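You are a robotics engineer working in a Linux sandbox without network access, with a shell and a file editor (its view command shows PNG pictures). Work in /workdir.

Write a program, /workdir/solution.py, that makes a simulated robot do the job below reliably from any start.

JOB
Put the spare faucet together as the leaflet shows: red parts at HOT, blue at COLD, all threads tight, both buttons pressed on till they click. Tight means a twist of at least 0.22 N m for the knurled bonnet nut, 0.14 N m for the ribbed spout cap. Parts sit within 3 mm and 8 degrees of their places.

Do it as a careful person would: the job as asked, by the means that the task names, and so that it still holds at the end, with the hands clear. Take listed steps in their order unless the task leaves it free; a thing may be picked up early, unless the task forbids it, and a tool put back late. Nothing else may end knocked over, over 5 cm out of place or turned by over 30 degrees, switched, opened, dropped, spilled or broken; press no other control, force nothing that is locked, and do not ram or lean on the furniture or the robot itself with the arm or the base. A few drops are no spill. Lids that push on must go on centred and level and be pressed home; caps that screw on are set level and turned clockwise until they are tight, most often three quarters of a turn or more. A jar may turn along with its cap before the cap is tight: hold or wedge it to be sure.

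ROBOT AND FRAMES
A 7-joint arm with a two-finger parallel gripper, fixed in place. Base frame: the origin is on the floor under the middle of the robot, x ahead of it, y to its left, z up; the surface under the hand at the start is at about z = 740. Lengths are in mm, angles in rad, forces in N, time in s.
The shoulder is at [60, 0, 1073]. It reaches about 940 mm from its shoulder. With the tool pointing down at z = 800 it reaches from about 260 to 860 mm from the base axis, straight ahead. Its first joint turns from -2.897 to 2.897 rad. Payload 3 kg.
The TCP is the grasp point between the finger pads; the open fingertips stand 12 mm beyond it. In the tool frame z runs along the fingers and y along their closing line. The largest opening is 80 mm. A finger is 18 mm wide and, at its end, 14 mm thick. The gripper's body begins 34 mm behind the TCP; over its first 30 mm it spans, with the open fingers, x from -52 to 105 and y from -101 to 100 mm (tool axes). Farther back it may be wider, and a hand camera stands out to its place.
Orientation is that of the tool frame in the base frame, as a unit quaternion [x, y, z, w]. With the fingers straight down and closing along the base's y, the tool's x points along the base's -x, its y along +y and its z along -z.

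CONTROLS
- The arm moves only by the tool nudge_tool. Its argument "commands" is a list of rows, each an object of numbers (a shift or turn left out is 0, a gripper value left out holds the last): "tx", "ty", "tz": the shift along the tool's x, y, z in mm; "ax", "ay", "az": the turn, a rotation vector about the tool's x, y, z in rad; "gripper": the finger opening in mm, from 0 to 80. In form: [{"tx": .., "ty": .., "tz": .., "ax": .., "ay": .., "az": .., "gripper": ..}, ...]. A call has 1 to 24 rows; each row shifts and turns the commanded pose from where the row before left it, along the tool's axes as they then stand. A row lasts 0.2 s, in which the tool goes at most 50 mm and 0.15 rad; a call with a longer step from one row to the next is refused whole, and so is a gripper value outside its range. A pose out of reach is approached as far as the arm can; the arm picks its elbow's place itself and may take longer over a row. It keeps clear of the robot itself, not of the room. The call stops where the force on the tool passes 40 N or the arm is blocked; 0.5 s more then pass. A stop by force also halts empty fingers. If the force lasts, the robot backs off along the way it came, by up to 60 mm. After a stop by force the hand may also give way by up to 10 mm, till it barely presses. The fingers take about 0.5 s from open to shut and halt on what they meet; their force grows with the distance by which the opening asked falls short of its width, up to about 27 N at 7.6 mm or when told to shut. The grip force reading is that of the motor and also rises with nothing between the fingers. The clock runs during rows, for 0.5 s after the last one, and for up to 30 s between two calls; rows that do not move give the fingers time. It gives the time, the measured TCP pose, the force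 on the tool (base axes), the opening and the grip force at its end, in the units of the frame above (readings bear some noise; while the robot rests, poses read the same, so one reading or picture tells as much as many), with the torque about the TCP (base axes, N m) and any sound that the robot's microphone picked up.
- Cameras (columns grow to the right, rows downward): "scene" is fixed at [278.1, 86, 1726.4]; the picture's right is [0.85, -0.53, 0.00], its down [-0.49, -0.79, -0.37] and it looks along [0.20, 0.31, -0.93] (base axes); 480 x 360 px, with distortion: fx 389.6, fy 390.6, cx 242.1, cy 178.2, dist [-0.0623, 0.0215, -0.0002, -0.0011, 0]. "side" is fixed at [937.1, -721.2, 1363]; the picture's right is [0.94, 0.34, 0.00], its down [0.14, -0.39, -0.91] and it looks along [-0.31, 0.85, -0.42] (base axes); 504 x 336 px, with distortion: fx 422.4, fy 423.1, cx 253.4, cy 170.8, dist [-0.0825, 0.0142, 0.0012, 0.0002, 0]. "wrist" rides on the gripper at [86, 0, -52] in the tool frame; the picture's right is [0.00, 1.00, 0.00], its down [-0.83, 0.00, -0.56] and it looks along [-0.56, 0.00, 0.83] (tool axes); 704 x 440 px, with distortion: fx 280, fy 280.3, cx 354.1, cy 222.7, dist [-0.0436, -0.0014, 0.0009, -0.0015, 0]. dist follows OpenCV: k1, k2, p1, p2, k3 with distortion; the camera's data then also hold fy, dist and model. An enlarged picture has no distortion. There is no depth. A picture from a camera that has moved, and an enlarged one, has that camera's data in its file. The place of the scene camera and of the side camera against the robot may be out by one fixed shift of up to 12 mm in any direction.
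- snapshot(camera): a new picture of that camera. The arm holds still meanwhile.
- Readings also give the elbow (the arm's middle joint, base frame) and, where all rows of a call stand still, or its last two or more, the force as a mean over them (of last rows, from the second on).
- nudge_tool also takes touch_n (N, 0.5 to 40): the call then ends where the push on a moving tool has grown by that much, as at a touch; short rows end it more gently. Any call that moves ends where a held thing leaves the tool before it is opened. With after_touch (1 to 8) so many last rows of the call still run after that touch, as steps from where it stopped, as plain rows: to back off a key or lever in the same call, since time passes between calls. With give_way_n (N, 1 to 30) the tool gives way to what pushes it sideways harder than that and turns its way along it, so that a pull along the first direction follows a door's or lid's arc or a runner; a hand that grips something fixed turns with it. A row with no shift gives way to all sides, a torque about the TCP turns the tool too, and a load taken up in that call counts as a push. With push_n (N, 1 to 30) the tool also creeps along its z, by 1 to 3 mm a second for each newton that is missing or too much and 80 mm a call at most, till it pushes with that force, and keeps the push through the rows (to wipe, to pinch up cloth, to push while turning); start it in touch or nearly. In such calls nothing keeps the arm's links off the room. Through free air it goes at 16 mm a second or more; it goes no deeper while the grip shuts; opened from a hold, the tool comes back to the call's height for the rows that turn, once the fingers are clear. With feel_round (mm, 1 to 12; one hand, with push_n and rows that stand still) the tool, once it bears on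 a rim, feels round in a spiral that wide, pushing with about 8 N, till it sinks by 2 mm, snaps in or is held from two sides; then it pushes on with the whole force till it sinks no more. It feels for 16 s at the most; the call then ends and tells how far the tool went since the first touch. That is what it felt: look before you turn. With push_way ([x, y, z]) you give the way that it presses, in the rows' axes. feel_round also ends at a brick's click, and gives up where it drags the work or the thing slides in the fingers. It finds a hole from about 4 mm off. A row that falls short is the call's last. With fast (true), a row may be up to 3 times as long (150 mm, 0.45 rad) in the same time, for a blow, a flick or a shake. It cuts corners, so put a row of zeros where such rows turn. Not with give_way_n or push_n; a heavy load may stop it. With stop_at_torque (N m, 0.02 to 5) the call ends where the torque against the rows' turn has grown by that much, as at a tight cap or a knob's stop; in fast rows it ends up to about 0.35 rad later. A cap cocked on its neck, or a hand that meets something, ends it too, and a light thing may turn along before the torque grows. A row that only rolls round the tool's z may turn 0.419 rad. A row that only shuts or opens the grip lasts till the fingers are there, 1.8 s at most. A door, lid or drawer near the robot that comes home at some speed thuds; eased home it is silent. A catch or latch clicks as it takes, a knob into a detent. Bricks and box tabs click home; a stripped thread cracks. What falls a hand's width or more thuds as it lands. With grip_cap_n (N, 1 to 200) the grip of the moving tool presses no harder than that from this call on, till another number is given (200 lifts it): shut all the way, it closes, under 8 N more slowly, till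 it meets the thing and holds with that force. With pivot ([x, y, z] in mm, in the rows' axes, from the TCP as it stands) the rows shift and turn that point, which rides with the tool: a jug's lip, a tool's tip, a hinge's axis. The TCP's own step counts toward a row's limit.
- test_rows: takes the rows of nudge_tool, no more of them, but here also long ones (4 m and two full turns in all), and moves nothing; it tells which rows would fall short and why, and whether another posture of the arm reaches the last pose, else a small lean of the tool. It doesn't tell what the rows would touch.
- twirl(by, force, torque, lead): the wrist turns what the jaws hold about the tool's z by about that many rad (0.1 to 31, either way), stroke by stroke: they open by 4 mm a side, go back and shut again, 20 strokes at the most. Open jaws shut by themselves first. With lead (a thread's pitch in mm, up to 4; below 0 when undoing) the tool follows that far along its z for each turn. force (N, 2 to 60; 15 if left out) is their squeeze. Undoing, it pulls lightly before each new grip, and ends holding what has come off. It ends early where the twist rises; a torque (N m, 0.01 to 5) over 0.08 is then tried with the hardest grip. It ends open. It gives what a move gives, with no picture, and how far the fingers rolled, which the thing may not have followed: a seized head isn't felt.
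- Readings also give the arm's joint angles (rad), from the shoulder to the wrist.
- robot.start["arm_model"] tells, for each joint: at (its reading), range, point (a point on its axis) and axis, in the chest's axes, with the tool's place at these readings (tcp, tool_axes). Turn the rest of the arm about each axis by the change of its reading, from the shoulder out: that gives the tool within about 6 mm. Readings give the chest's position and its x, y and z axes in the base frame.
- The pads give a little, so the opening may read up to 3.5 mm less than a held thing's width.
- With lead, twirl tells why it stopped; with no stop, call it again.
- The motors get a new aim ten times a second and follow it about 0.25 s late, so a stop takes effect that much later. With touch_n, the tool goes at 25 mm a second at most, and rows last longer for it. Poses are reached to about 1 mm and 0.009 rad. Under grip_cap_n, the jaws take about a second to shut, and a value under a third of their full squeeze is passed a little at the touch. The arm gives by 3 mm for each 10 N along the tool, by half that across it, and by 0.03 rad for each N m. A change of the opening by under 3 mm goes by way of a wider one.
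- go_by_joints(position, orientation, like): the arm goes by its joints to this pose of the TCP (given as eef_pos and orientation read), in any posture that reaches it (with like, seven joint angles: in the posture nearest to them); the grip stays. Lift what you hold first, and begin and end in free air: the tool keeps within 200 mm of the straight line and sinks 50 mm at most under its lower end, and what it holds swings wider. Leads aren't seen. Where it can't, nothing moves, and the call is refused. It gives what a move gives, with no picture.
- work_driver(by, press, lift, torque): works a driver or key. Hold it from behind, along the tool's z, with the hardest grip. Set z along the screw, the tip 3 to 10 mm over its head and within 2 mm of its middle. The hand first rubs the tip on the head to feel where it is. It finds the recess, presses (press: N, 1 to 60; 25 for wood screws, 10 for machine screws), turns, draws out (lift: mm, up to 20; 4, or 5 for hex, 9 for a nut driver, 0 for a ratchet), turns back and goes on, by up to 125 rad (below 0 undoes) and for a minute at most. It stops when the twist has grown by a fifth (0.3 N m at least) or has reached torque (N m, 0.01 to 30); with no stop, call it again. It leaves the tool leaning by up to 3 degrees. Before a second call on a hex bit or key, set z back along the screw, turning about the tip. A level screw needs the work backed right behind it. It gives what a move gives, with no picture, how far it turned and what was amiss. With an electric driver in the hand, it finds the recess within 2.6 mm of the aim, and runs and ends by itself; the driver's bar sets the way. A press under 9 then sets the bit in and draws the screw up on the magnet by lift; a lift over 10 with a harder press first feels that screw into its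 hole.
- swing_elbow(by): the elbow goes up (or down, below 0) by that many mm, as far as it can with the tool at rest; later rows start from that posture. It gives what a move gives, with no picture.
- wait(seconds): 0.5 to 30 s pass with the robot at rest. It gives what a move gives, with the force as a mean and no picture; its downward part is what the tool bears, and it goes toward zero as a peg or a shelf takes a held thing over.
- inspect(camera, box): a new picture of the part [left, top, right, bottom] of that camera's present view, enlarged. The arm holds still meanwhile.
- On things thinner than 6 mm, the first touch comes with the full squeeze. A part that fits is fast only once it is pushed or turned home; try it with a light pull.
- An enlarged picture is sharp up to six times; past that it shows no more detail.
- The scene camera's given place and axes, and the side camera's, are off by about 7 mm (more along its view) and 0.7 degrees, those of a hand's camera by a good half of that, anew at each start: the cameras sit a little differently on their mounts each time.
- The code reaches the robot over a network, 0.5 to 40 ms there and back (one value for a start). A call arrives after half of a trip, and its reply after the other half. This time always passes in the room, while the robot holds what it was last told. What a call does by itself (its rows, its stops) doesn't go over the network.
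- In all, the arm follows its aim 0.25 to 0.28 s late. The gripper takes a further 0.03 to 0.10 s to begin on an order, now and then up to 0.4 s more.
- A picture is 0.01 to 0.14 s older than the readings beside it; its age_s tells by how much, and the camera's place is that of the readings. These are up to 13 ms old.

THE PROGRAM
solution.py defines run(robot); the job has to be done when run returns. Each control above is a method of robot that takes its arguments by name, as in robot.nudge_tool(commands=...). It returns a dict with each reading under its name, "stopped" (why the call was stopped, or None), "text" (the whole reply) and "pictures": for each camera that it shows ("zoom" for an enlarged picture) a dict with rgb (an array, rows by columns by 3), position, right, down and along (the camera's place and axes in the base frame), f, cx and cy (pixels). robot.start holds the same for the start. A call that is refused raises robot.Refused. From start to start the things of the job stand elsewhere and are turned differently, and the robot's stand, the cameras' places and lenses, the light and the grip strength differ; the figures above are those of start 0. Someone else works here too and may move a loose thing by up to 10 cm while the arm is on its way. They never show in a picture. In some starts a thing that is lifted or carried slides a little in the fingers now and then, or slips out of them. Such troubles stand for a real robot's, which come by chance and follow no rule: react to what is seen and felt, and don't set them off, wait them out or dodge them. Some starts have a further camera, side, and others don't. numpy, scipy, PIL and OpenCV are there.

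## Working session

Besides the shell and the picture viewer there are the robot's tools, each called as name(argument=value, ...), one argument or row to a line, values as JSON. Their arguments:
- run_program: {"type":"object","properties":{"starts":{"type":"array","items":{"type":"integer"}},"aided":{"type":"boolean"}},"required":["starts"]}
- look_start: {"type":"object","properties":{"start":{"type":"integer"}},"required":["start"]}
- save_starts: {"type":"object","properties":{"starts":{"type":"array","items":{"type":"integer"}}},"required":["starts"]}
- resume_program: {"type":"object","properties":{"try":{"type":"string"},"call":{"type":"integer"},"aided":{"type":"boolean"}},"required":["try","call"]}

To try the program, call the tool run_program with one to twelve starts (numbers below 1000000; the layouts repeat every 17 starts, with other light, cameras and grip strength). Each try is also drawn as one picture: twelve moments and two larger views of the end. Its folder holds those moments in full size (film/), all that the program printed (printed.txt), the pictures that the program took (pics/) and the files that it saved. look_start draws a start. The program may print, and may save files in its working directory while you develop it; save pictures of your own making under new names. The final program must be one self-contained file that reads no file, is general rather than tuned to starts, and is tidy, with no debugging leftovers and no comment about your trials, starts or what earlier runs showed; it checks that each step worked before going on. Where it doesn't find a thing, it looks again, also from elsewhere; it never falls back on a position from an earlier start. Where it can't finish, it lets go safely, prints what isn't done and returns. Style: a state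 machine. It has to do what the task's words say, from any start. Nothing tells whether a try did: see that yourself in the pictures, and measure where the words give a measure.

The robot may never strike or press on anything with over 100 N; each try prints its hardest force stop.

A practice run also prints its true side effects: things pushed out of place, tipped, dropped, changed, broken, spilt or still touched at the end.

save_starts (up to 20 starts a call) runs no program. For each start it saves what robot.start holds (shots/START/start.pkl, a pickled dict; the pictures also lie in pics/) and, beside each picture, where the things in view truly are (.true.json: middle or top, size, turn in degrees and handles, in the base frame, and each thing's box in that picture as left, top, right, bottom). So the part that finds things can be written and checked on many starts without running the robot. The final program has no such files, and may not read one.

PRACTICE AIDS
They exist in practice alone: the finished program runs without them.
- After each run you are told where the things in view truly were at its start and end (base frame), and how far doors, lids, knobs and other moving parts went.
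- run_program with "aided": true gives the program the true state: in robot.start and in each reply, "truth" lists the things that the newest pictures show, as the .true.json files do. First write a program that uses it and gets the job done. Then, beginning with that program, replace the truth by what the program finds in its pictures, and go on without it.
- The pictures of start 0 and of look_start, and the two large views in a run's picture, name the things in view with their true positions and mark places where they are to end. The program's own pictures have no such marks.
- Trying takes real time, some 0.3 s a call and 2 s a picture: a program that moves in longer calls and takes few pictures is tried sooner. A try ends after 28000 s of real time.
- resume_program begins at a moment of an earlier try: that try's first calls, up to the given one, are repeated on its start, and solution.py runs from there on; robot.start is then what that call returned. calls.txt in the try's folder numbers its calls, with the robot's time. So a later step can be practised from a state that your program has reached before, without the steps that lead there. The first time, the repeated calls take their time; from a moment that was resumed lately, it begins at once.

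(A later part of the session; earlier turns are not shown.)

```bash
cd /workdir && cat src/65_bench.py
```

```text
# ----------------------------------------------------------------- the bench

class Trouble(Exception):
    """A move or a check went wrong; the message tells how."""


class Bench:
    """The arm among the things on the table: what is known of them, and how to get about."""

    def __init__(self, robot):
        self.arm, self.room = Arm(robot), Room()
        self.body, self.chart = None, None
        self.leaflets, self.rest = [], []
        self.loose, self.fitted = [], []
        self.mirages, self.bad_grasps = [], []
        self.surveys = 0

    @property
    def floor(self):
        """The height of the table as the hand camera sees it."""
        return self.body[2, 3]

    @property
    def ahead(self):
        return heading(self.body[:3, 0])

    @property
    def open_place(self):
        """A place in front of the faucet where the hand can turn freely."""
        place = carry(self.body, (-120, 0, 0))
        return place + level(bearing(place)) * max(0, 450 - np.linalg.norm((place - SHOULDER)[:2]))

    def things(self, without=None):
        parts = [part.thing for part in self.fitted + self.loose if part is not without]
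        return [(BODY, self.body), *self.rest, *parts]

    def turning(self, tool):
        """How far the wrist has to turn to get to a pose."""
        return abs(twist_of(tool) - twist_of(self.arm.aim))

    def travel(self, goal, load=NO_POINTS, gap=None):
        """Goes to a pose through free air, no higher and no further round than it must."""
        start, width, things = self.arm.aim, max(self.arm.gap, gap or 0), self.things()
        middle, routes = self.open_place, [(0.0, [goal])]
        for extra in (0, 30, 60, 100, 160):
            height = max(start[2, 3], goal[2, 3]) + extra
            up, over = (backed(tool, (tool[2, 3] - height) / min(tool[2, 2], -0.7)) for tool in (start, goal))
            routes.append((0.5 + extra / 80, [up, over, goal]))
            for share in (0, 1):
                turns = [pose((*middle[:2], height)) @ spin(share * wrap(bearing(middle) - bearing(tool[:3, 3])))
                         @ pose(turn=tool[:3, :3]) for tool in (up, over)]
                routes.append((2 + extra / 80, [up, *turns, over, goal]))

        def clearance(route):
            path = [tool for a, b in zip([start, *route], route) for tool in glide(a, b, 15.0, 0.15)]
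            path = list(dropwhile(lambda tool: not in_reach(tool, slack=1) or backs_out(tool), path))
            if not all(in_reach(tool, slack=1) for tool in path):
                return -np.inf
            return self.room.clearance([raised(tool, -8) for tool in path], width, things, load, least=-1) + 1

        def backs_out(tool):
            change = inverse(start) @ tool
            return np.allclose(change, pose(np.clip(change[2, 3], -35, 0) * UP), atol=0.05)

        route = best_of(routes, clearance)
        if route is None:
            raise Trouble("there is no clear way for the hand")
        self.go(*route, step=30 if len(load) else 45, gap=gap, settle=1)
        if self.arm.contortion > 0.45:
            self.arm.call("swing_elbow", by=300)

    def unwind(self, load=NO_POINTS):
        """Gives a contorted arm its plain posture back, high over the table."""
        if self.arm.contortion > 1.1:
            toward = bearing(carry(self.body, (0, -250, 0)))
            self.travel(tool_pose(SHOULDER + 430 * level(toward), toward), load)
            self.arm.call("go_by_joints", position=self.arm.reply["eef_pos"],
                          orientation=self.arm.reply["orientation"], like=[toward, -0.3, 0, 2.4, 0, 1.1, 0])
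            self.arm.aim = self.arm.tool

    def go(self, *goals, **options):
        """A move that nothing should stop."""
        stopped = self.arm.move(*goals, **options)
        short = np.linalg.norm(self.arm.tool[:3, 3] - goals[-1][:3, 3])
        if short > 2.5:
            self.arm.aim = self.arm.tool
        if stopped or short > 12:
            raise Trouble(f"a move fell short ({stopped or 'out of reach'})")

    def view_from(self, target, distance, wishes):
        """Takes the camera to the best of some (cost, yaw, slant) views of a target; tells if one was clear."""
        tools = [(cost, vantage(target, distance, yaw, slant)) for cost, yaw, slant in wishes]
        tool = best_of([(cost + 0.5 * self.turning(tool), tool) for cost, tool in tools if in_reach(tool, slack=-1)],
                       lambda tool: self.room.clearance([raised(tool, -15)], 80, self.things()) - 3)
        if tool is not None:
            self.travel(tool, gap=80)
        return tool is not None

    def view_from_above(self, target, distance, squarely=0.0):
        """squarely: how much it matters that the picture lies along the table."""
        return self.view_from(target, distance, [(15 * slant + squarely * abs(np.sin(turn)), self.ahead + turn, slant)
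                                                 for turn in np.arange(12) * np.pi / 6
                                                 for slant in (0.0, 0.15, 0.3, 0.5, 0.7)])

    def view_about(self, target, distance, yaw, slant):
        return self.view_from(target, distance, [(6 * abs(turn) + 20 * abs(more), yaw + turn, slant + more)
                                                 for turn in np.arange(-0.9, 1, 0.3) for more in (0, -0.15, 0.15)])

    def look_round(self, target, distance, radius, slant):
        """Pictures of a place from three sides; where there is no room for that, from any two."""
        views = []
        for turn in (-1.3, 0.6, 2.5)[::1 if twist_of(self.arm.aim) < 0.6 else -1]:
            if self.view_about(target, distance, bearing(target) + turn, slant):
                views.append(self.arm.look(target, radius))
        for further in (20, 20, 60, 60, 130, 130):
            wishes = [(12 * abs(other - slant - 0.1), yaw, other)
                      for yaw, other in product(np.arange(18) * np.pi / 9, np.arange(7) * 0.15)
                      if all(angle_between(sight(yaw, other), target - view.eye) > slant for view in views)]
            if len(views) < 2 and self.view_from(target, distance + further, wishes):
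                views.append(self.arm.look(target, radius))
        return views

    def survey(self, width=400.0, spacing=230.0):
        """Pictures of the table from above, to this width on both sides of the faucet."""
        low, high = np.maximum(self.chart.low + (110, 150), (-310, -width)), self.chart.high - 150
        ys = spaced(low[1], min(high[1], width), spacing)
        targets = [carry(self.body, (x, y, 0)) for row, x in enumerate(spaced(low[0], width - 340, spacing)[::-1])
                   for y in ys[::(-1) ** row]]
        return [self.arm.look(target, 155) for target in targets if self.view_from_above(target, 300, squarely=4)]

    def draw_chart(self, views, earlier=None):
        self.chart = Chart(self.body, views, earlier)
        self.leaflets = self.chart.leaflets()
        self.room.furniture = self.chart.walls() + self.leaflets

    def trust(self, part):
        """A find's score, less the further it lies from the faucet, where other kits may be."""
        return part.score - np.interp(np.linalg.norm(part.middle - self.body[:3, 3]), (420, 540), (0, 0.2))

    def convinces(self, part):
        """Whether a close look is proof enough of a part; the longer the search has been, the less it takes."""
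        return self.trust(part) > 0.56 - 0.05 * self.surveys

    def take_stock(self, views, wanted, sought=None):
        """Finds the wanted parts (a Counter of kinds) afresh in these views; the sought kind also if it has fallen."""
        if not views:
            return
        self.loose = [part for part in self.loose if not showing(views, *part.thing)]
        known = [(BODY, self.body), *self.leaflets, *(part.thing for part in self.fitted)]
        self.rest = find_rest(views, self.floor, known) or self.rest
        most = wanted + Counter([sought])
        mirages = [part for part in self.mirages if not self.convinces(part)]

        def admit(finds):
            parts, self.loose = self.loose + finds, []
            for part in sorted(parts, key=self.trust, reverse=True):
                if (self.trust(part) > 0.35 and self.chart.spans(part.middle)
                        and sum(other.kind is part.kind for other in self.loose) < most[part.kind]
                        and sum(part.near(other) for other in mirages if other.kind is part.kind) < 2
                        and not any(part.near(other) or part.gap_to(other) < -2.5 for other in self.loose)):
                    self.loose.append(part)

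        def sure():
            return [part for part in self.loose if self.trust(part) > 0.52]

        def missing():
            return wanted - Counter(part.kind for part in sure())

        if SWING_SPOUT in missing():
            admit([part for part in find_spout(views, self.floor, known) if part.score > 0.52])
        for kinds, fallen in ((missing(), False), ([sought], True)):
            others = known + self.rest + [part.thing for part in sure()]
            admit([part for kind in kinds if kind in missing() and kind is not SWING_SPOUT
                   for part in find_round(views, kind, self.chart, others, fallen)])
        unseen = [box for box in self.room.clutter if not showing(views, *box)]
        self.room.clutter = unseen + Chart(self.body, views).clutter(self.things() + self.leaflets)

    def hiding_places(self):
        """Where a part may have been overlooked: among the unexplained things, and beside the large ones."""
        places = [frame[:3, 3] for _, frame in self.room.clutter]
        places.sort(key=lambda place: np.linalg.norm(place - self.body[:3, 3]))
        places = [place for place in places if np.linalg.norm(place - self.body[:3, 3]) < 330 + 100 * self.surveys]
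        for shape, frame in self.things()[::-1]:
            half = 0.7 * shape.size * np.eye(3)[np.ptp(shape.hull, axis=0).argmax()]
            places += [carry(frame, shape.middle + side * half) for side in (-1, 1) if shape.size > 50]
        return [place for k, place in enumerate(places)
                if all(np.linalg.norm((place - other)[:2]) > 40 for other in places[:k])]


# ---------------------------------------------------------- planning a grasp

HOVER = 70.0
DRAG_OPENING = 50
CELL = 12.0


@dataclass(eq=False)
class Grasp:
    """A way to take a part: its pose in the tool's frame, the width held, and the opening before."""
    held: np.ndarray
    width: float
    opening: float

    def tool_at(self, frame):
        return frame @ inverse(self.held)


def lowest(tool, gap):
    """The heights of the lowest point of the fingers, and of the rest of the hand."""
    return (min(carry(tool, finger.hull)[:, 2].min() for finger in finger_shapes(round(gap))),
            carry(tool, hand_points())[:, 2].min())


def grasps_of(part, hold, turns=24, skews=(0.0,)):
    """(cost, grasp) pairs for one hold of a part: in so many turns about its axis, and so far askew to it."""
    at, axis = carry(part.frame, hold.at), part.frame[:3, :3] @ hold.axis
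    upright = abs(axis[2]) > 0.99
    across = part.frame[:3, 1] if upright else unit(np.cross(UP, axis))
    depth = hold.depth if upright else min(hold.depth, 6.0)
    deepest = max(at[2] + depth - FINGERTIP - 1.0 if abs(axis[2]) > 0.7 else 0, TABLE + 1.8)
    options = []
    for angle, skew, pitch in product(np.arange(turns) * 2 * np.pi / turns, skews, 0.095 * np.arange(-7, 10)):
        closing = unit(pose(turn=angle * axis)[:3, :3] @ across + skew * axis)
        if abs(closing[2]) > 0.52:
            continue
        down = unit(closing[2] * closing - UP)
        tool = pose(at, np.array([np.cross(closing, down), closing, down]).T) @ pose(turn=(0, pitch, 0))
        tool = backed(tool, depth)
        for cost, wider in ((0.0, 14), (2.5, 7)) if in_reach(tool) and in_reach(backed(tool, HOVER)) else ():
            lift = max(deepest - lowest(tool, hold.width + wider)[0], 0)
            grasp = Grasp(inverse(pose(lift * down / down[2]) @ tool) @ part.frame, hold.width, hold.width + wider)
            if lift < 7:
                options.append((cost + hold.cost + 6 * abs(closing[2]) + 10 * abs(skew), grasp))
    return options


def lean_of(tool):
    return angle_between(tool[:3, 2], -UP)


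class Planner:
    """Chooses how to take a part and how to hold the hand where it is to go."""

    def __init__(self, bench, part):
        self.bench, self.part, self.things = bench, part, bench.things(part)

    def awkwardness(self, grasp):
        """A cost for leaning and turning the hand, and for coming in as it did when a grasp failed."""
        tool = grasp.tool_at(self.part.frame)
        failures = sum(np.linalg.norm((tool - other) * [60, 60, 60, 1]) < 30 for other in self.bench.bad_grasps)
        return 3 * lean_of(tool) + 0.3 * self.bench.turning(tool) + (6 * failures if failures < 2 else np.inf)

    def room_for_hand(self, grasp):
        tool = grasp.tool_at(self.part.frame)
        shut, spread = (np.concatenate([finger.skin for finger in finger_shapes(round(gap))])
                        for gap in (grasp.width, grasp.opening))
        if distance_to([self.part.thing], carry(tool, shut)) < -2:
            return -np.inf
        way_out = [backed(tool, distance) for distance in (0, 8, 20, 35, HOVER)]
        return min(self.bench.room.clearance(way_out, grasp.opening, self.things),
                   5 * (distance_to([self.part.thing], np.concatenate([carry(at, spread) for at in way_out])) - 1.5),
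                   3 * (distance_to([self.part.thing], carry(tool, hand_points())) - 3))

    def room_for_part(self, grasp):
        tool, hull = grasp.tool_at(self.part.frame), self.part.kind.shape.hull
        load = [carry(backed(tool, distance) @ grasp.held, hull) for distance in (8, 20, 35, HOVER)]
        return 4 * distance_to(self.things, np.concatenate(load))

    def sight_to_take(self, grasp):
        """Counts a part that is hidden from the camera on the way in like a lack of room."""
        eye = carry(backed(grasp.tool_at(self.part.frame), 20), CAMERA_MOUNT[:3, 3])
        points = carry(self.part.frame, self.part.kind.shape.hull[::9])
        hidden = np.any([shape.hides(carry(inverse(frame), points), carry(inverse(frame), eye))
                         for shape, frame in self.things], axis=0)
        return AMPLE - 8 * hidden.mean()

    def seating(self, grasp, seat):
        """The best turn of a seat (a pose on the table under a post) for this grasp, and the room there."""
        kind, twist = self.part.kind, twist_of(grasp.tool_at(self.part.frame))

        def room(frame):
            tools = [grasp.tool_at(raised(frame, height)) for height in (kind.entered, kind.meets + 30)]
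            if not all(map(in_reach, tools)):
                return -np.inf
            return 4 * min(self.bench.room.clearance(tools, grasp.width + wider, self.things) for wider in (0, 8))

        frames = [seat @ spin(2 * np.pi * k / kind.ways) for k in range(kind.ways)]
        frame = best_of([(0.3 * abs(twist_of(grasp.tool_at(frame)) - twist), frame) for frame in frames], room)
        return frame, -np.inf if frame is None else room(frame)

    def to_fit(self, seat):
        """A grasp with which the part can go straight onto its seat, or None."""
        options, kind = [], self.part.kind
        for cost, grasp in grasps_of(self.part, kind.holds[0], 8 if kind is ACRYLIC_KNOB else 24):
            lean = lean_of(grasp.tool_at(seat))
            if lean < 0.3 and self.part.tilt < 0.6:
                options.append((cost + 9 * lean + self.awkwardness(grasp), grasp))
        return best_of(options, self.room_for_hand, self.room_for_part, self.sight_to_take,
                       lambda grasp: self.seating(grasp, seat)[1])

    def righting(self, grasp):
        """The best tilt in which this grasp can set the part down, how far it then drops, and a cost."""
        frame, kind = pose(turn=self.part.frame[:3, :3]), self.part.kind
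        whole = turn_of(swing(frame[:3, :3] @ kind.up, UP))
        if self.part.tilt > 2.4:
            tool = grasp.tool_at(frame)
            whole = tool[:3, 1] * np.pi / 2 * np.sign(np.cross(tool[:3, 2], -UP) @ tool[:3, 1] + 1e-6)
        options = []
        for share in (1, 0.94, 0.88, 0.82, 0.76, 0.7, 0):
            turn = pose(turn=share * whole) @ frame
            tool = grasp.tool_at(laid(kind.shape, turn, np.zeros(3)))
            tips, hand = lowest(tool, grasp.width + 8)
            drop, askew = max(1.8 - tips, 2 - hand, 0), (1 - share) * np.linalg.norm(whole)
            options.append((min(25 * askew, 38) + 0.6 * drop + 3 * lean_of(tool), share, drop, turn))
        cost, _, drop, turn = min(options, key=lambda option: option[0])
        return turn, drop, cost

    @cached_property
    def space(self):
        """A coarse grid over the table: its corner in the faucet's frame, and the free room round each node."""
        bench = self.bench
        corner = np.array([*bench.chart.low - CELL, CELL / 2])
        nodes = lattice(*(np.arange(low, high, CELL) for low, high in zip(corner, (*bench.chart.high + 40, 170))))
        return corner, distances_to(self.things + bench.room.clutter + bench.room.furniture,
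                                    carry(bench.body, nodes), 60)

    def roominess(self, places, points):
        """For each place, roughly the free room round some points that are shifted there."""
        corner, free = self.space
        nodes = np.round((carry(inverse(self.bench.body), places[:, None] + points) - corner) / CELL).astype(int)
        return free.flat[np.ravel_multi_index(nodes.T, free.shape, mode="clip")].min(0)

    @cached_property
    def open_places(self):
        """Free places well inside the table's edges, and what it costs to take the part there."""
        chart = self.bench.chart
        places = carry(chart.body, lattice(np.arange(chart.low[0] + 60, 70, 20),
                                           np.arange(max(chart.low[1], -450), chart.high[1] - 90, 20), [0]))
        places = places.reshape(-1, 3)[self.roominess(places.reshape(-1, 3), np.zeros((1, 3))) > 24]
        away = np.linalg.norm((places - SHOULDER)[:, :2], axis=1)
        return places, np.linalg.norm(places - self.part.middle, axis=1) / 70 + np.maximum(abs(away - 500) - 70, 0) / 12

    def parking(self, grasp):
        """The best pose at which this grasp can set the part down on the table, and the room there.
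        A part that is left lying needs room beyond its top, for the hand that will stand it up."""
        kind, (turn, drop, _), (places, far) = self.part.kind, self.righting(grasp), self.open_places
        options = []
        for yaw in np.arange(16) * np.pi / 8:
            part = Part(kind, raised(laid(kind.shape, spin(yaw) @ turn, np.zeros(3)), drop))
            hull = carry(part.frame, kind.shape.hull[::len(kind.shape.hull) // 30])
            hull = np.concatenate([hull, part.middle + np.outer((30, 60, 90), part.frame[:3, :3] @ kind.up)])
            round_part = self.roominess(places, hull) * self.bench.chart.spans(places[:, None] + hull[:-3], 30).all(1)
            round_hand = self.roominess(places, carry(grasp.tool_at(part.frame), hand_points()[::9]))
            costs = far + np.maximum(55 - round_part, 0) / 4 + np.maximum(20 - round_hand, 0) / 3 + 0.3 * abs(wrap(yaw))
            order = [k for k in np.argsort(costs) if round_part[k] > 12 and round_hand[k] > 4]
            options += [(costs[k], pose(places[k]) @ part.frame) for k in order[:12:3]]

        def room(frame):
            tools = [backed(grasp.tool_at(frame), distance) for distance in (0, 30, HOVER)]
            if not all(in_reach(tool, slack=-1) for tool in tools):
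                return -np.inf
            return 1.25 * (self.bench.room.clearance(tools, grasp.width + 8, self.things, least=2) - 2)

        frame = best_of(options, room)
        return frame, -np.inf if frame is None else room(frame)

    def to_park(self):
        """A grasp with which the part can be set down in the open, upright if that can be done; or None."""
        for turns, skews in ((24, [0.0]), (48, [-0.2, -0.1, 0.0, 0.1, 0.2])):
            options = [(cost + self.righting(grasp)[2] + self.awkwardness(grasp), grasp)
                       for hold in self.part.kind.holds for cost, grasp in grasps_of(self.part, hold, turns, skews)]
            grasp = best_of(options, self.room_for_hand, self.room_for_part, lambda grasp: self.parking(grasp)[1])
            if grasp or len(options) > 300:
                return grasp
        return None

    def to_drag(self):
        """A tool pose with one fingertip on top of the part, and a shift that draws it toward the open; or None."""
        bench, hull = self.bench, carry(self.part.frame, self.part.kind.shape.hull)
        top = hull[hull[:, 2] > hull[:, 2].max() - 1].mean(0)
        others = self.things + bench.room.clutter + bench.room.furniture
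        gap = min(distance_to(others, hull) - 1, 2)
        shifts = [(4 * abs(turn) + (60 - length) / 8, length * level(heading(bench.open_place - top) + turn))
                  for turn in np.arange(-1.4, 1.5, 0.2) for length in (30, 45, 60)]
        shifts = [(cost, shift) for cost, shift in shifts if bench.chart.spans(top + 1.5 * shift)
                  and all(distance_to(others, hull + share * shift) > gap for share in np.linspace(0.1, 1, 10))]
        options = []
        for twist, lean, veer in product(np.arange(*TWIST_RANGE, 0.2), 0.15 * np.arange(6), (-0.5, 0, 0.5, np.pi)):
            tool = swing(-UP, sight(bearing(top) + veer, lean)) @ tool_pose((0, 0, 0), bearing(top) + twist)
            for finger in finger_shapes(DRAG_OPENING):
                tip = carry(tool, finger.hull)
                at = pose(top + UP - tip[tip[:, 2] < tip[:, 2].min() + 1].mean(0)) @ tool
                if in_reach(at) and bench.room.clearance([at, backed(at, HOVER)], DRAG_OPENING, self.things) > 0:
                    options += [(cost + 3 * lean, (at, shift)) for cost, shift in shifts if in_reach(pose(shift) @ at)]

        def room(choice):
            tools = [pose(share * choice[1]) @ choice[0] for share in (0, 0.3, 0.6, 1)]
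            return 2 * bench.room.clearance([*tools, backed(choice[0], 25)], DRAG_OPENING, self.things)

        return best_of(options, room)
```

```bash
cd /workdir && cat src/70_job.py
```

```text
# ------------------------------------------------------------------- the job

class State(Enum):
    FIND_FAUCET = auto()
    SURVEY = auto()
    CALIBRATE = auto()
    CHOOSE = auto()
    SEARCH = auto()
    LOCATE = auto()
    PLAN = auto()
    DRAG = auto()
    APPROACH = auto()
    GRASP = auto()
    PARK = auto()
    CARRY = auto()
    INSERT = auto()
    CHECK = auto()
    RETAKE = auto()
    SCREW = auto()
    PRESS = auto()
    NEXT_STEP = auto()
    AIM_SPOUT = auto()
    RECOVER = auto()
    WITHDRAW = auto()
    DONE = auto()


HOT, MIDDLE, COLD = 1, 0, -1
POSTS = {HOT: "HOT", MIDDLE: "middle", COLD: "COLD"}
LEAFLET = [(RUBBER_SEAT, HOT), (RUBBER_SEAT, COLD), (CARTRIDGES[RED], HOT), (CARTRIDGES[BLUE], COLD),
           (BONNET_NUT, HOT), (BONNET_NUT, COLD), (CHROME_BELL, HOT), (CHROME_BELL, COLD),
           (ACRYLIC_KNOB, HOT), (ACRYLIC_KNOB, COLD), (BUTTONS[RED], HOT), (BUTTONS[BLUE], COLD),
           (BRASS_DIVERTER, MIDDLE), (NYLON_RING, MIDDLE), (SWING_SPOUT, MIDDLE), (SPOUT_CAP, MIDDLE)]
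TIGHT = {BONNET_NUT: 0.22, SPOUT_CAP: 0.14}
THREAD_LEAD = 1.4
PATIENCE = {State.RECOVER: 10, State.INSERT: 8, State.DRAG: 6, State.AIM_SPOUT: 5}
ENDURANCE = 40


class Job:
    """The state machine: each state is the method of the same name, and returns the next state."""

    def __init__(self, robot):
        self.robot, self.bench = robot, Bench(robot)
        self.arm = self.bench.arm
        self.steps = list(LEAFLET)
        self.hot_side, self.stems, self.overview, self.places = 1, {}, [], []
        self.part = self.grip = self.goal = self.lost_at = None
        self.holding = self.parks = False
        self.resume = State.FIND_FAUCET
        self.tries, self.faults = Counter(), []

    def run(self):
        state = self.resume
        while state is not State.DONE:
            self.tries[state] += 1
            try:
                state = getattr(self, state.name.lower())()
            except Exception as trouble:  # also a refused call, or pictures that make no sense
                print(f"{state.name}: {trouble}")
                state = State.DONE if state is State.WITHDRAW else State.RECOVER
            if self.tries[state] >= PATIENCE.get(state, ENDURANCE):
                state = State.WITHDRAW
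        undone = self.faults + [f"{kind.name} on the {POSTS[post]} post" for kind, post in self.steps]
        print("Not done: " + "; ".join(undone) if undone else "The faucet is put together.")

    @property
    def kind(self):
        return self.steps[0][0]

    @property
    def wanted(self):
        return Counter(kind for kind, _ in self.steps)

    def post(self, which):
        return self.bench.body @ pose((0, which * self.hot_side * VALVE_SPAN, 0))

    @property
    def seat(self):
        """The pose, on the table under this step's post, of the part as it has to be turned."""
        kind, which = self.steps[0]
        return self.post(which) @ spin(self.stems[which] if kind is ACRYLIC_KNOB else np.pi)

    @property
    def load(self):
        return carry(self.grip.held, self.part.kind.shape.hull)

    # ---- getting to know the table

    def find_faucet(self):
        bench, arm, sightings = self.bench, self.arm, []
        bench.go(raised(arm.aim, max(0, TABLE + 330 - arm.aim[2, 3])))
        for name in ("scene", "wrist"):
            picture = self.robot.snapshot(camera=name)["pictures"][name]
            camera = arm.camera if name == "wrist" else Camera()
            camera.balance(picture["rgb"])
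            sightings.append(spot_body(View(picture, camera)))
        sightings = sorted((sighting for sighting in sightings if sighting[1] > 0.03), key=lambda s: -s[1])
        if not sightings:
            bench.go(tool_pose(SHOULDER + 420 * level(bearing(arm.aim[:3, 3]) / 2), attitude(arm.aim)[1]))
            raise Trouble("the faucet is not in sight")
        bench.body = sightings[(self.tries[State.FIND_FAUCET] - 1) % len(sightings)][0]
        bench.view_from_above(carry(bench.body, (-70, 0, 0)), 400, squarely=4)
        view = arm.snapshot()
        arm.camera.balance(view.rgb)
        body, self.hot_side = body_by_dots(arm.look(carry(bench.body, 30 * UP), 150), bench.body)
        if body is None:
            raise Trouble("the faucet's red and blue dots are not where it seemed to be")
        bench.body = body
        self.overview = [view]
        bench.draw_chart(self.overview)
        return State.SURVEY

    def survey(self):
        self.resume = State.SURVEY
        self.overview += self.bench.survey()
        self.bench.draw_chart(self.overview)
        return State.CALIBRATE

    def calibrate(self):
        bench, views = self.bench, []
        self.resume = State.CALIBRATE if self.tries[State.CALIBRATE] % 2 else State.FIND_FAUCET
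        tops = [carry(self.post(which), VALVE_TOP * UP) for which in (HOT, COLD)]
        for turn, slant in ((2.6, 0.05), (1.2, 0.45), (0, 0.85), (-1.1, 0.45)):
            if bench.view_about(carry(bench.body, (-20, 0, 45)), 200, bench.ahead + turn, slant):
                views += [self.arm.look(top - 20 * UP - 18 * bench.body[:3, 0], 48) for top in tops]
        for top in tops:
            views += bench.look_round(top, 150, 30, 0.55)
        if len(views) < 6:
            raise Trouble("there is no room to look at the faucet")
        bench.body = calibrate(views, bench.body, self.hot_side)
        if likeness(views, BODY, bench.body) < 0.5:
            raise Trouble("the close pictures of the faucet do not agree")
        bench.draw_chart(self.overview)
        bench.take_stock(self.overview[1:], self.wanted)
        self.overview.clear()
        return State.CHOOSE

    # ---- getting hold of a part

    def choose(self):
        self.resume = State.CHOOSE
        self.bench.unwind()
        parts = [part for part in self.bench.loose if part.kind is self.kind]
        if not parts or self.lost_at is not None:
            return State.SEARCH
        self.part = max(parts, key=lambda part: self.bench.trust(part) - 0.1 * part.tilt)
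        return State.LOCATE

    def search(self):
        """Looks where a part went missing; else over more and more of the table, and then into its nooks."""
        bench = self.bench
        if self.lost_at is not None:
            place, self.lost_at = self.lost_at, None
            self.rummage(place, self.part.kind, 150, 0.2)
            return State.CHOOSE
        while self.places:
            self.rummage(self.places.pop(0), self.kind, 90, 0.4)
            if any(part.kind is self.kind and bench.convinces(part) for part in bench.loose):
                return State.CHOOSE
        spouts = [part for part in bench.loose if part.kind is SWING_SPOUT]
        if bench.surveys == 1 and spouts and not self.tries[State.PLAN]:
            self.part, self.places = spouts[0], [spouts[0].middle, spouts[0].frame[:3, 3]]
            return State.LOCATE
        if bench.surveys == 3:
            print(f"SEARCH: no {self.kind.name} is to be found")
            return State.WITHDRAW
        bench.surveys += 1
        views = bench.survey(320 + 80 * bench.surveys, 240 - 20 * bench.surveys)
        bench.draw_chart(views, bench.chart)
        bench.take_stock(views, self.wanted, self.kind)
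        self.places = bench.hiding_places()
        return State.CHOOSE

    def rummage(self, place, kind, radius, slant):
        """Takes stock afresh round a place, with an eye for one kind of part."""
        views = self.bench.look_round(np.array([*place[:2], self.bench.floor]), 150 + radius, radius, slant)
        self.bench.take_stock(views, self.wanted, kind)

    def lose_part(self):
        self.bench.loose.remove(self.part)
        self.lost_at = self.part.middle
        return State.SEARCH

    def locate(self):
        """Makes sure of a part, and of how it lies, from close by."""
        bench, part = self.bench, self.part
        size, others = part.kind.shape.size, bench.things(part)
        views = bench.look_round(part.middle, 150 + size, size + 14, 0.42)
        if distance_to(bench.chart.walls()[:1], part.middle[None], 150) < 150:
            bench.draw_chart([self.arm.snapshot()], bench.chart)
        seen = find_again(views, part, bench.floor, others)
        if not bench.convinces(seen):
            bench.mirages.append(Part(part.kind, part.frame, seen.score))
            return self.lose_part()
        part.frame, part.score = seen.frame, seen.score
        if part.kind in CARTRIDGES.values():
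            part.frame = quarter_turn(views, STEM, part.frame, others)
        return State.PLAN

    def plan(self):
        """Takes the part to fit it; or else to set it down handier; or else moves what is in its way."""
        part = self.part
        neighbours = sorted((other for other in self.bench.loose if other is not part), key=part.gap_to)
        if not neighbours or part.gap_to(neighbours[0]) > 1.5 or neighbours[0].middle[2] < part.middle[2] + 5:
            planner = Planner(self.bench, part)
            self.grip = planner.to_fit(self.seat) if part.kind is self.kind else None
            self.parks = self.grip is None
            self.grip = self.grip or planner.to_park()
            if self.grip:
                return State.APPROACH
        if not neighbours or part.gap_to(neighbours[0]) > 45:
            return State.DRAG
        self.part = neighbours[0]
        return State.LOCATE

    def drag(self):
        """Draws a part that the fingers cannot get round toward the open, under one fingertip."""
        bench, arm, part = self.bench, self.arm, self.part
        choice = Planner(bench, part).to_drag()
        if choice is None:
            raise Trouble(f"there is no way to get at the {part.kind.name}")
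        tool, shift = choice
        bench.travel(backed(tool, HOVER), gap=DRAG_OPENING)
        bench.go(backed(tool, 25), raised(tool, 5), step=15)
        arm.move(raised(tool, -8), step=1.5, touch_n=2.5)
        arm.move(pose(shift) @ arm.aim, step=4, push_n=3, push_way=(-tool[2, :3]).tolist())
        bench.go(raised(arm.aim, 8), backed(raised(arm.aim, 8), HOVER), step=15)
        part.frame = pose(shift) @ part.frame
        return self.lose_part()

    def approach(self):
        bench, part = self.bench, self.part
        tool = self.grip.tool_at(part.frame)
        bench.travel(backed(tool, HOVER), gap=self.grip.opening)
        near = carry(self.grip.held, part.kind.shape.hull)
        bench.go(backed(tool, FINGERTIP + 8 - near[abs(near[:, 0]) < 25, 2].min()), step=20, settle=1)
        view, others = self.look_at(part.kind, part.frame), bench.things(part)
        seen = swept([view], part.kind, part.frame, patch(9.0, 0.7), others)
        seen.frame = fit([view], part.kind.shape, seen.frame, ON_TABLE, 1.5, others)
        there = (edge_share(view, *seen.thing, others) or 0) > 0.35
        if there and np.linalg.norm(seen.middle - part.middle) < 2.5:
            return State.GRASP
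        bench.go(backed(tool, HOVER))
        return self.lose_part()

    def close_on(self, tool):
        """Goes gently along the fingers to a pose, and shuts them on the part."""
        arm, name = self.arm, self.part.kind.name
        arm.trim(backed(tool, (tool[:3, 3] - arm.tool[:3, 3]) @ tool[:3, 2]), within=1.0)
        if not arm.move(tool, step=4, touch_n=5):
            arm.trim(tool)
        if np.linalg.norm(arm.tool[:3, 3] - tool[:3, 3]) > 2.5:
            raise Trouble(f"the fingers met something beside the {name}")
        arm.grip(0)
        if abs(arm.gap + 1 - self.grip.width) > 3.5:
            raise Trouble(f"the fingers did not close on the {name}")
        self.holding = True

    def grasp(self):
        bench, part, grip = self.bench, self.part, self.grip
        tool = raised(grip.tool_at(part.frame), TABLE - bench.floor)
        bench.bad_grasps.append(tool)
        self.close_on(tool)
        bench.bad_grasps.pop()
        bench.loose.remove(part)
        view = self.look_at(part.kind, part.frame)
        held = inverse(view.tool) @ part.frame
        held = pose((0, -carry(held, carry(inverse(grip.held), np.zeros(3)))[1], 0)) @ held
        grip.held = inverse(view.tool) @ fit([view], part.kind.shape, view.tool @ held, JUST_TAKEN, 2.0,
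                                             bench.things(), axes=backed(view.tool, -PAD_MIDDLE))
        bench.go(backed(tool, 10), backed(tool, HOVER), step=20)
        return State.PARK if self.parks else State.CARRY

    def look_at(self, kind, frame):
        """A close picture of a part; of the spout, of its hub and the tube next to it."""
        if kind is SWING_SPOUT:
            return self.arm.look(carry(frame, (10, 0, 18)), 42)
        return self.arm.look(carry(frame, kind.shape.middle), kind.shape.size + 8)

    def look_in_hand(self):
        """Sees how far the part has slid in the fingers; None if it cannot be made out there."""
        kind, grip = self.part.kind, self.grip
        if self.arm.gap < 2:
            raise Trouble(f"the {kind.name} has slipped out of the fingers")
        view = self.look_at(kind, self.arm.tool @ grip.held)
        before = view.tool @ grip.held
        now = find_in_hand(view, kind, before, self.bench.things())
        if now is None:
            return None
        self.part.frame, grip.held = now, inverse(view.tool) @ now
        return np.linalg.norm(carry(now, kind.shape.hull) - carry(before, kind.shape.hull), axis=1).max()

    def let_go(self, distance):
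        self.arm.grip(self.arm.gap + 9)
        self.holding = False
        self.bench.go(backed(self.arm.aim, 8), backed(self.arm.aim, distance), step=20, settle=1)

    def set_down(self):
        """Sets the held part down in the open, as upright as the hand can; returns its pose there."""
        bench = self.bench
        goal = Planner(bench, self.part).parking(self.grip)[0]
        if goal is None:
            raise Trouble(f"there is no free place for the {self.part.kind.name}")
        tool = raised(self.grip.tool_at(goal), TABLE - bench.floor)
        bench.travel(backed(tool, HOVER), self.load)
        bench.go(raised(tool, 15), step=15)
        self.arm.move(tool, step=2, touch_n=3)
        self.let_go(HOVER)
        return goal

    def park(self):
        bench, part = self.bench, self.part
        self.look_in_hand()
        goal = self.set_down()
        part.frame = goal
        if part.tilt < 0.6:
            upright = swing(goal[:3, :3] @ part.kind.up, UP) @ pose(turn=goal[:3, :3])
            part.frame = laid(part.kind.shape, upright, np.array([*part.middle[:2], bench.floor]))
        bench.loose.append(part)
        self.rummage(part.middle, part.kind, 60 + part.kind.shape.size, 0.25)
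        return State.CHOOSE

    # ---- putting it on

    def carry(self):
        self.goal = Planner(self.bench, self.part).seating(self.grip, self.seat)[0]
        if self.goal is None or lean_of(self.grip.tool_at(self.goal)) > 0.45:
            return State.PARK
        self.bench.travel(self.tool_over(self.kind.meets + 30), self.load)
        self.bench.go(self.tool_over(self.kind.meets + 12), step=10)
        slid = self.look_in_hand()
        return State.PARK if slid is None else State.CARRY if slid > 4 else State.INSERT

    def tool_over(self, height):
        """The tool pose that has the held part on its post's axis at this height."""
        return self.grip.tool_at(raised(self.goal, height))

    @property
    def depth(self):
        """The height of the held part's underside over the table."""
        return (self.arm.tool @ self.grip.held)[2, 3] - self.bench.floor

    def insert(self):
        """Lowers the part onto its post; where it bears on a rim, feels round for the way in."""
        arm, kind, held = self.arm, self.kind, self.grip.held
        arm.clicked = False
        self.bench.go(self.tool_over(kind.meets + 4), step=5)
        arm.trim(self.tool_over(kind.meets + 4), within=0.5)
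        arm.move(self.tool_over(max(kind.lands, kind.entered - 8) - 2), step=2.5, touch_n=6)
        down = (-held[:3, 2]).tolist()
        if self.depth > kind.entered and arm.gap > 2:
            arm.nudge([{}] * 3, push_n=8, feel_round=3, push_way=down)
        if self.depth > kind.entered and arm.gap > 2 and kind is ACRYLIC_KNOB:
            turns = np.outer(np.repeat([0.06, -0.06, 0.06, -0.06, 0.06], [2, 4, 6, 8, 4]), held[:3, 2])
            arm.nudge([dict(zip(("ax", "ay", "az"), turn)) for turn in turns.tolist()],
                      push_n=6, push_way=down, pivot=held[:3, 3].tolist())
        if self.depth > kind.entered:
            arm.move(raised(arm.aim, kind.lands - 2 - self.depth), step=2.5, touch_n=6)
        if self.depth > kind.entered and arm.gap > 2:
            self.bench.go(raised(arm.aim, kind.meets + 30 - self.depth), step=10)
            print(f"INSERT: the {kind.name} did not go on")
            return State.CARRY if self.tries[State.INSERT] % 2 else State.PARK
        self.resume = State.CHECK
        self.let_go(45)
        return State.CHECK

    def height_seen(self):
        """The height at which new pictures show this step's part on its post, or None if they don't."""
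        bench, kind = self.bench, self.kind
        frame = raised(self.goal, kind.home)
        views = [] if kind is RUBBER_SEAT else [self.look_at(kind, frame)]
        self.part = find_on_post(views, kind, frame, bench.things())
        if self.part.score < SURE:
            middle = carry(frame, kind.shape.middle * UP)
            views = bench.look_round(middle, 185, min(kind.shape.size + 15, 50), 0.1 if kind is RUBBER_SEAT else 0.45)
            self.part = find_on_post(views, kind, frame, bench.things())
        return self.part.frame[2, 3] - bench.floor if self.part.score > SURE - 0.1 else None

    def check(self):
        """Sees whether the part is on its post and has gone down as far as it should."""
        height = self.height_seen()
        if height is None:
            print(f"CHECK: the {self.kind.name} is not on its post")
            self.lost_at = self.seat[:3, 3]
            return State.SEARCH
        if height > self.kind.lands + 2:
            print(f"CHECK: the {self.kind.name} sits too high")
            return State.RETAKE
        if self.kind in TIGHT:
            return State.SCREW
        return State.PRESS if self.kind in BUTTONS.values() else State.NEXT_STEP

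    def retake(self):
        """Takes a part that is stuck on its post, and draws it off."""
        bench, arm = self.bench, self.arm
        tool = raised(self.grip.tool_at(self.part.frame), TABLE - bench.floor)
        bench.travel(backed(tool, HOVER), gap=self.grip.width + 14)
        self.close_on(tool)
        bench.go(self.tool_over(self.kind.meets + 30), step=5)
        return State.CARRY

    def screw(self):
        """Turns the nut or cap down, stroke by stroke, then tightens it slowly against the torque reading."""
        bench, arm, kind = self.bench, self.arm, self.kind
        hold, foot = kind.holds[0], self.seat[:3, 3] * (1, 1, 0) + TABLE * UP

        def tool(twist, height):
            return tool_pose(foot + (height + hold.at[2] + PAD_MIDDLE) * UP, bearing(foot) + twist)

        def turn(angle, step, torque):
            row = {"az": step, "tz": step * THREAD_LEAD / (2 * np.pi)}
            stopped = arm.nudge([row] * int(angle / step), stop_at_torque=torque)
            arm.grip(hold.width + 9)
            if stopped and "torque" not in stopped:
                raise Trouble(f"the {kind.name} could not be turned ({stopped})")
            return bool(stopped)

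        def take(height):
            back = attitude(tool(first, height))[1] - attitude(arm.aim)[1]
            count = int(np.ceil(abs(back) / 0.4))
            arm.nudge([{"az": float(-back / count)} for _ in range(count)])
            bench.go(tool(first, height), step=10)
            arm.trim(tool(first, height))
            arm.grip(0)
            if abs(arm.gap + 1 - hold.width) > 3.5:
                raise Trouble(f"the {kind.name} is not on its post")

        twists = np.arange(*TWIST_RANGE, 0.15)[1:]
        clear = [in_reach(at) and bench.room.clearance([at], hold.width + 9, bench.things()) > 1
                 for at in (tool(twist, kind.home) for twist in twists)]
        last, first = twists[blobs_of(np.array([clear]))[0][[0, -1], 1]]
        bench.travel(tool(first, kind.lands + 45), gap=hold.width + 9)
        height = np.clip(self.part.frame[2, 3] - bench.floor, kind.home, kind.lands)
        for _ in range(int(40 / (first - last))):
            take(height)
            if turn(first - last, 0.3, 0.11) and height < kind.home + 2.2:
                break
            height = max(height - (first - twist_of(arm.tool)) * THREAD_LEAD / (2 * np.pi), kind.home)
        reached = 0.0
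        for torque in (0.3, 0.3, 0.26, 0.235, TIGHT[kind] + 0.02):
            if reached <= torque:
                take(kind.home)
                reached = max(reached, torque * turn(0.73, 0.03, torque))
        bench.go(backed(arm.aim, 45), step=20, settle=1)
        return self.judge(reached >= TIGHT[kind], "is not tight")

    def press(self):
        """Presses the button on with the shut fingertips till it clicks."""
        bench, arm, kind = self.bench, self.arm, self.kind
        top = self.seat[:3, 3] * (1, 1, 0) + (TABLE + kind.home + 14 + FINGERTIP) * UP
        tools = [tool_pose(top, bearing(top) + twist) for twist in np.arange(*TWIST_RANGE, 0.25)]
        tool = best_of([(bench.turning(tool), tool) for tool in tools if in_reach(tool)],
                       lambda tool: bench.room.clearance([raised(tool, 8)], 0, bench.things()))
        bench.travel(raised(tool, 35), gap=0)
        for force in (25, 34):
            bench.go(raised(tool, 7), step=10)
            arm.trim(raised(tool, 7))
            arm.move(raised(tool, -14), step=1, touch_n=force)
            if arm.clicked:
                break
        bench.go(raised(tool, 35), step=10)
        arm.grip(40)
        return self.judge(arm.clicked, "did not click")

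    def judge(self, felt, fault):
        """Goes on if the part was felt to go home and is seen there; else tries again, and at last notes the fault."""
        height = self.height_seen()
        if not felt or height is None or height > self.kind.home + 2.2:
            if self.tries[State.SCREW] + self.tries[State.PRESS] < 3:
                return State.CHECK
            self.faults.append(f"the {self.kind.name} on the {POSTS[self.steps[0][1]]} post {fault}")
        return State.NEXT_STEP

    def next_step(self):
        bench = self.bench
        if self.kind is BONNET_NUT:
            stem = raised(self.post(self.steps[0][1]), CARTRIDGES[RED].home)
            views = bench.look_round(carry(stem, STEM.middle), 135, 18, 0.5)
            self.stems[self.steps[0][1]] = heading(quarter_turn(views, STEM, stem, ())[:3, 0]) - bench.ahead
        bench.fitted.append(Part(self.kind, raised(self.goal, self.kind.home)))
        self.steps.pop(0)
        self.tries, self.places, bench.surveys = Counter(), [], 0
        return State.CHOOSE if self.steps else State.AIM_SPOUT

    def aim_spout(self):
        """Swings the spout back to the labels' side if it has turned along with its cap."""
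        bench, arm = self.bench, self.arm
        self.resume = State.AIM_SPOUT
        self.part = next(part for part in bench.fitted if part.kind is SWING_SPOUT)
        home = raised(self.post(MIDDLE) @ spin(np.pi), SWING_SPOUT.home)
        bench.view_from_above(carry(home, (40, 0, 30)), 260)
        self.part.frame = find_swung(arm.snapshot(), home, bench.things(self.part))
        swung = turn_of(inverse(home) @ self.part.frame)[2]
        if abs(swung) < 0.02:
            return State.WITHDRAW
        planner = Planner(bench, self.part)
        self.grip = best_of([(cost + planner.awkwardness(grasp), grasp)
                             for cost, grasp in grasps_of(self.part, TUBE_HOLDS[-2])
                             if in_reach(grasp.tool_at(home))], planner.room_for_hand)
        if self.grip is None:
            raise Trouble("there is no way to take the spout")
        bench.travel(backed(self.grip.tool_at(self.part.frame), HOVER), gap=self.grip.opening)
        self.close_on(self.grip.tool_at(self.part.frame))
        self.holding = False
        bench.go(*(self.grip.tool_at(home @ spin(np.sign(swung) * angle))
                   for angle in spaced(0, abs(swung), 0.04)[::-1]), settle=1)
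        arm.trim(self.grip.tool_at(home))
        self.let_go(HOVER)
        return State.AIM_SPOUT

    # ---- when something goes wrong, and at the end

    def recover(self):
        """Frees the hand, sees whether it still holds its part, and takes the job up from there."""
        arm = self.arm
        arm.call("wait", seconds=0.5)
        if self.holding and arm.gap < 2:
            self.holding, self.lost_at, self.resume = False, arm.tool[:3, 3], State.CHOOSE
        if not self.holding:
            arm.grip(arm.gap + 9)
        arm.move(backed(arm.aim, np.clip(TABLE + 170 - arm.tool[2, 3], 1, 100)), step=5, touch_n=15)
        if self.bench.chart:
            self.bench.unwind(self.load if self.holding else NO_POINTS)
        return State.PARK if self.holding else self.resume

    def withdraw(self):
        """Sets down what the hand may still hold, and takes the hand out of the way."""
        arm = self.arm
        if self.holding:
            with suppress(Trouble):
                self.set_down()
        if self.holding:
            arm.move(raised(arm.aim, TABLE - arm.aim[2, 3]), step=4, touch_n=3)
            self.let_go(HOVER)
        if self.bench.chart:
            self.bench.view_from_above(carry(self.bench.body, (-120, 0, 0)), 380)
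        return State.DONE


def run(robot):
    Job(robot).run()
```

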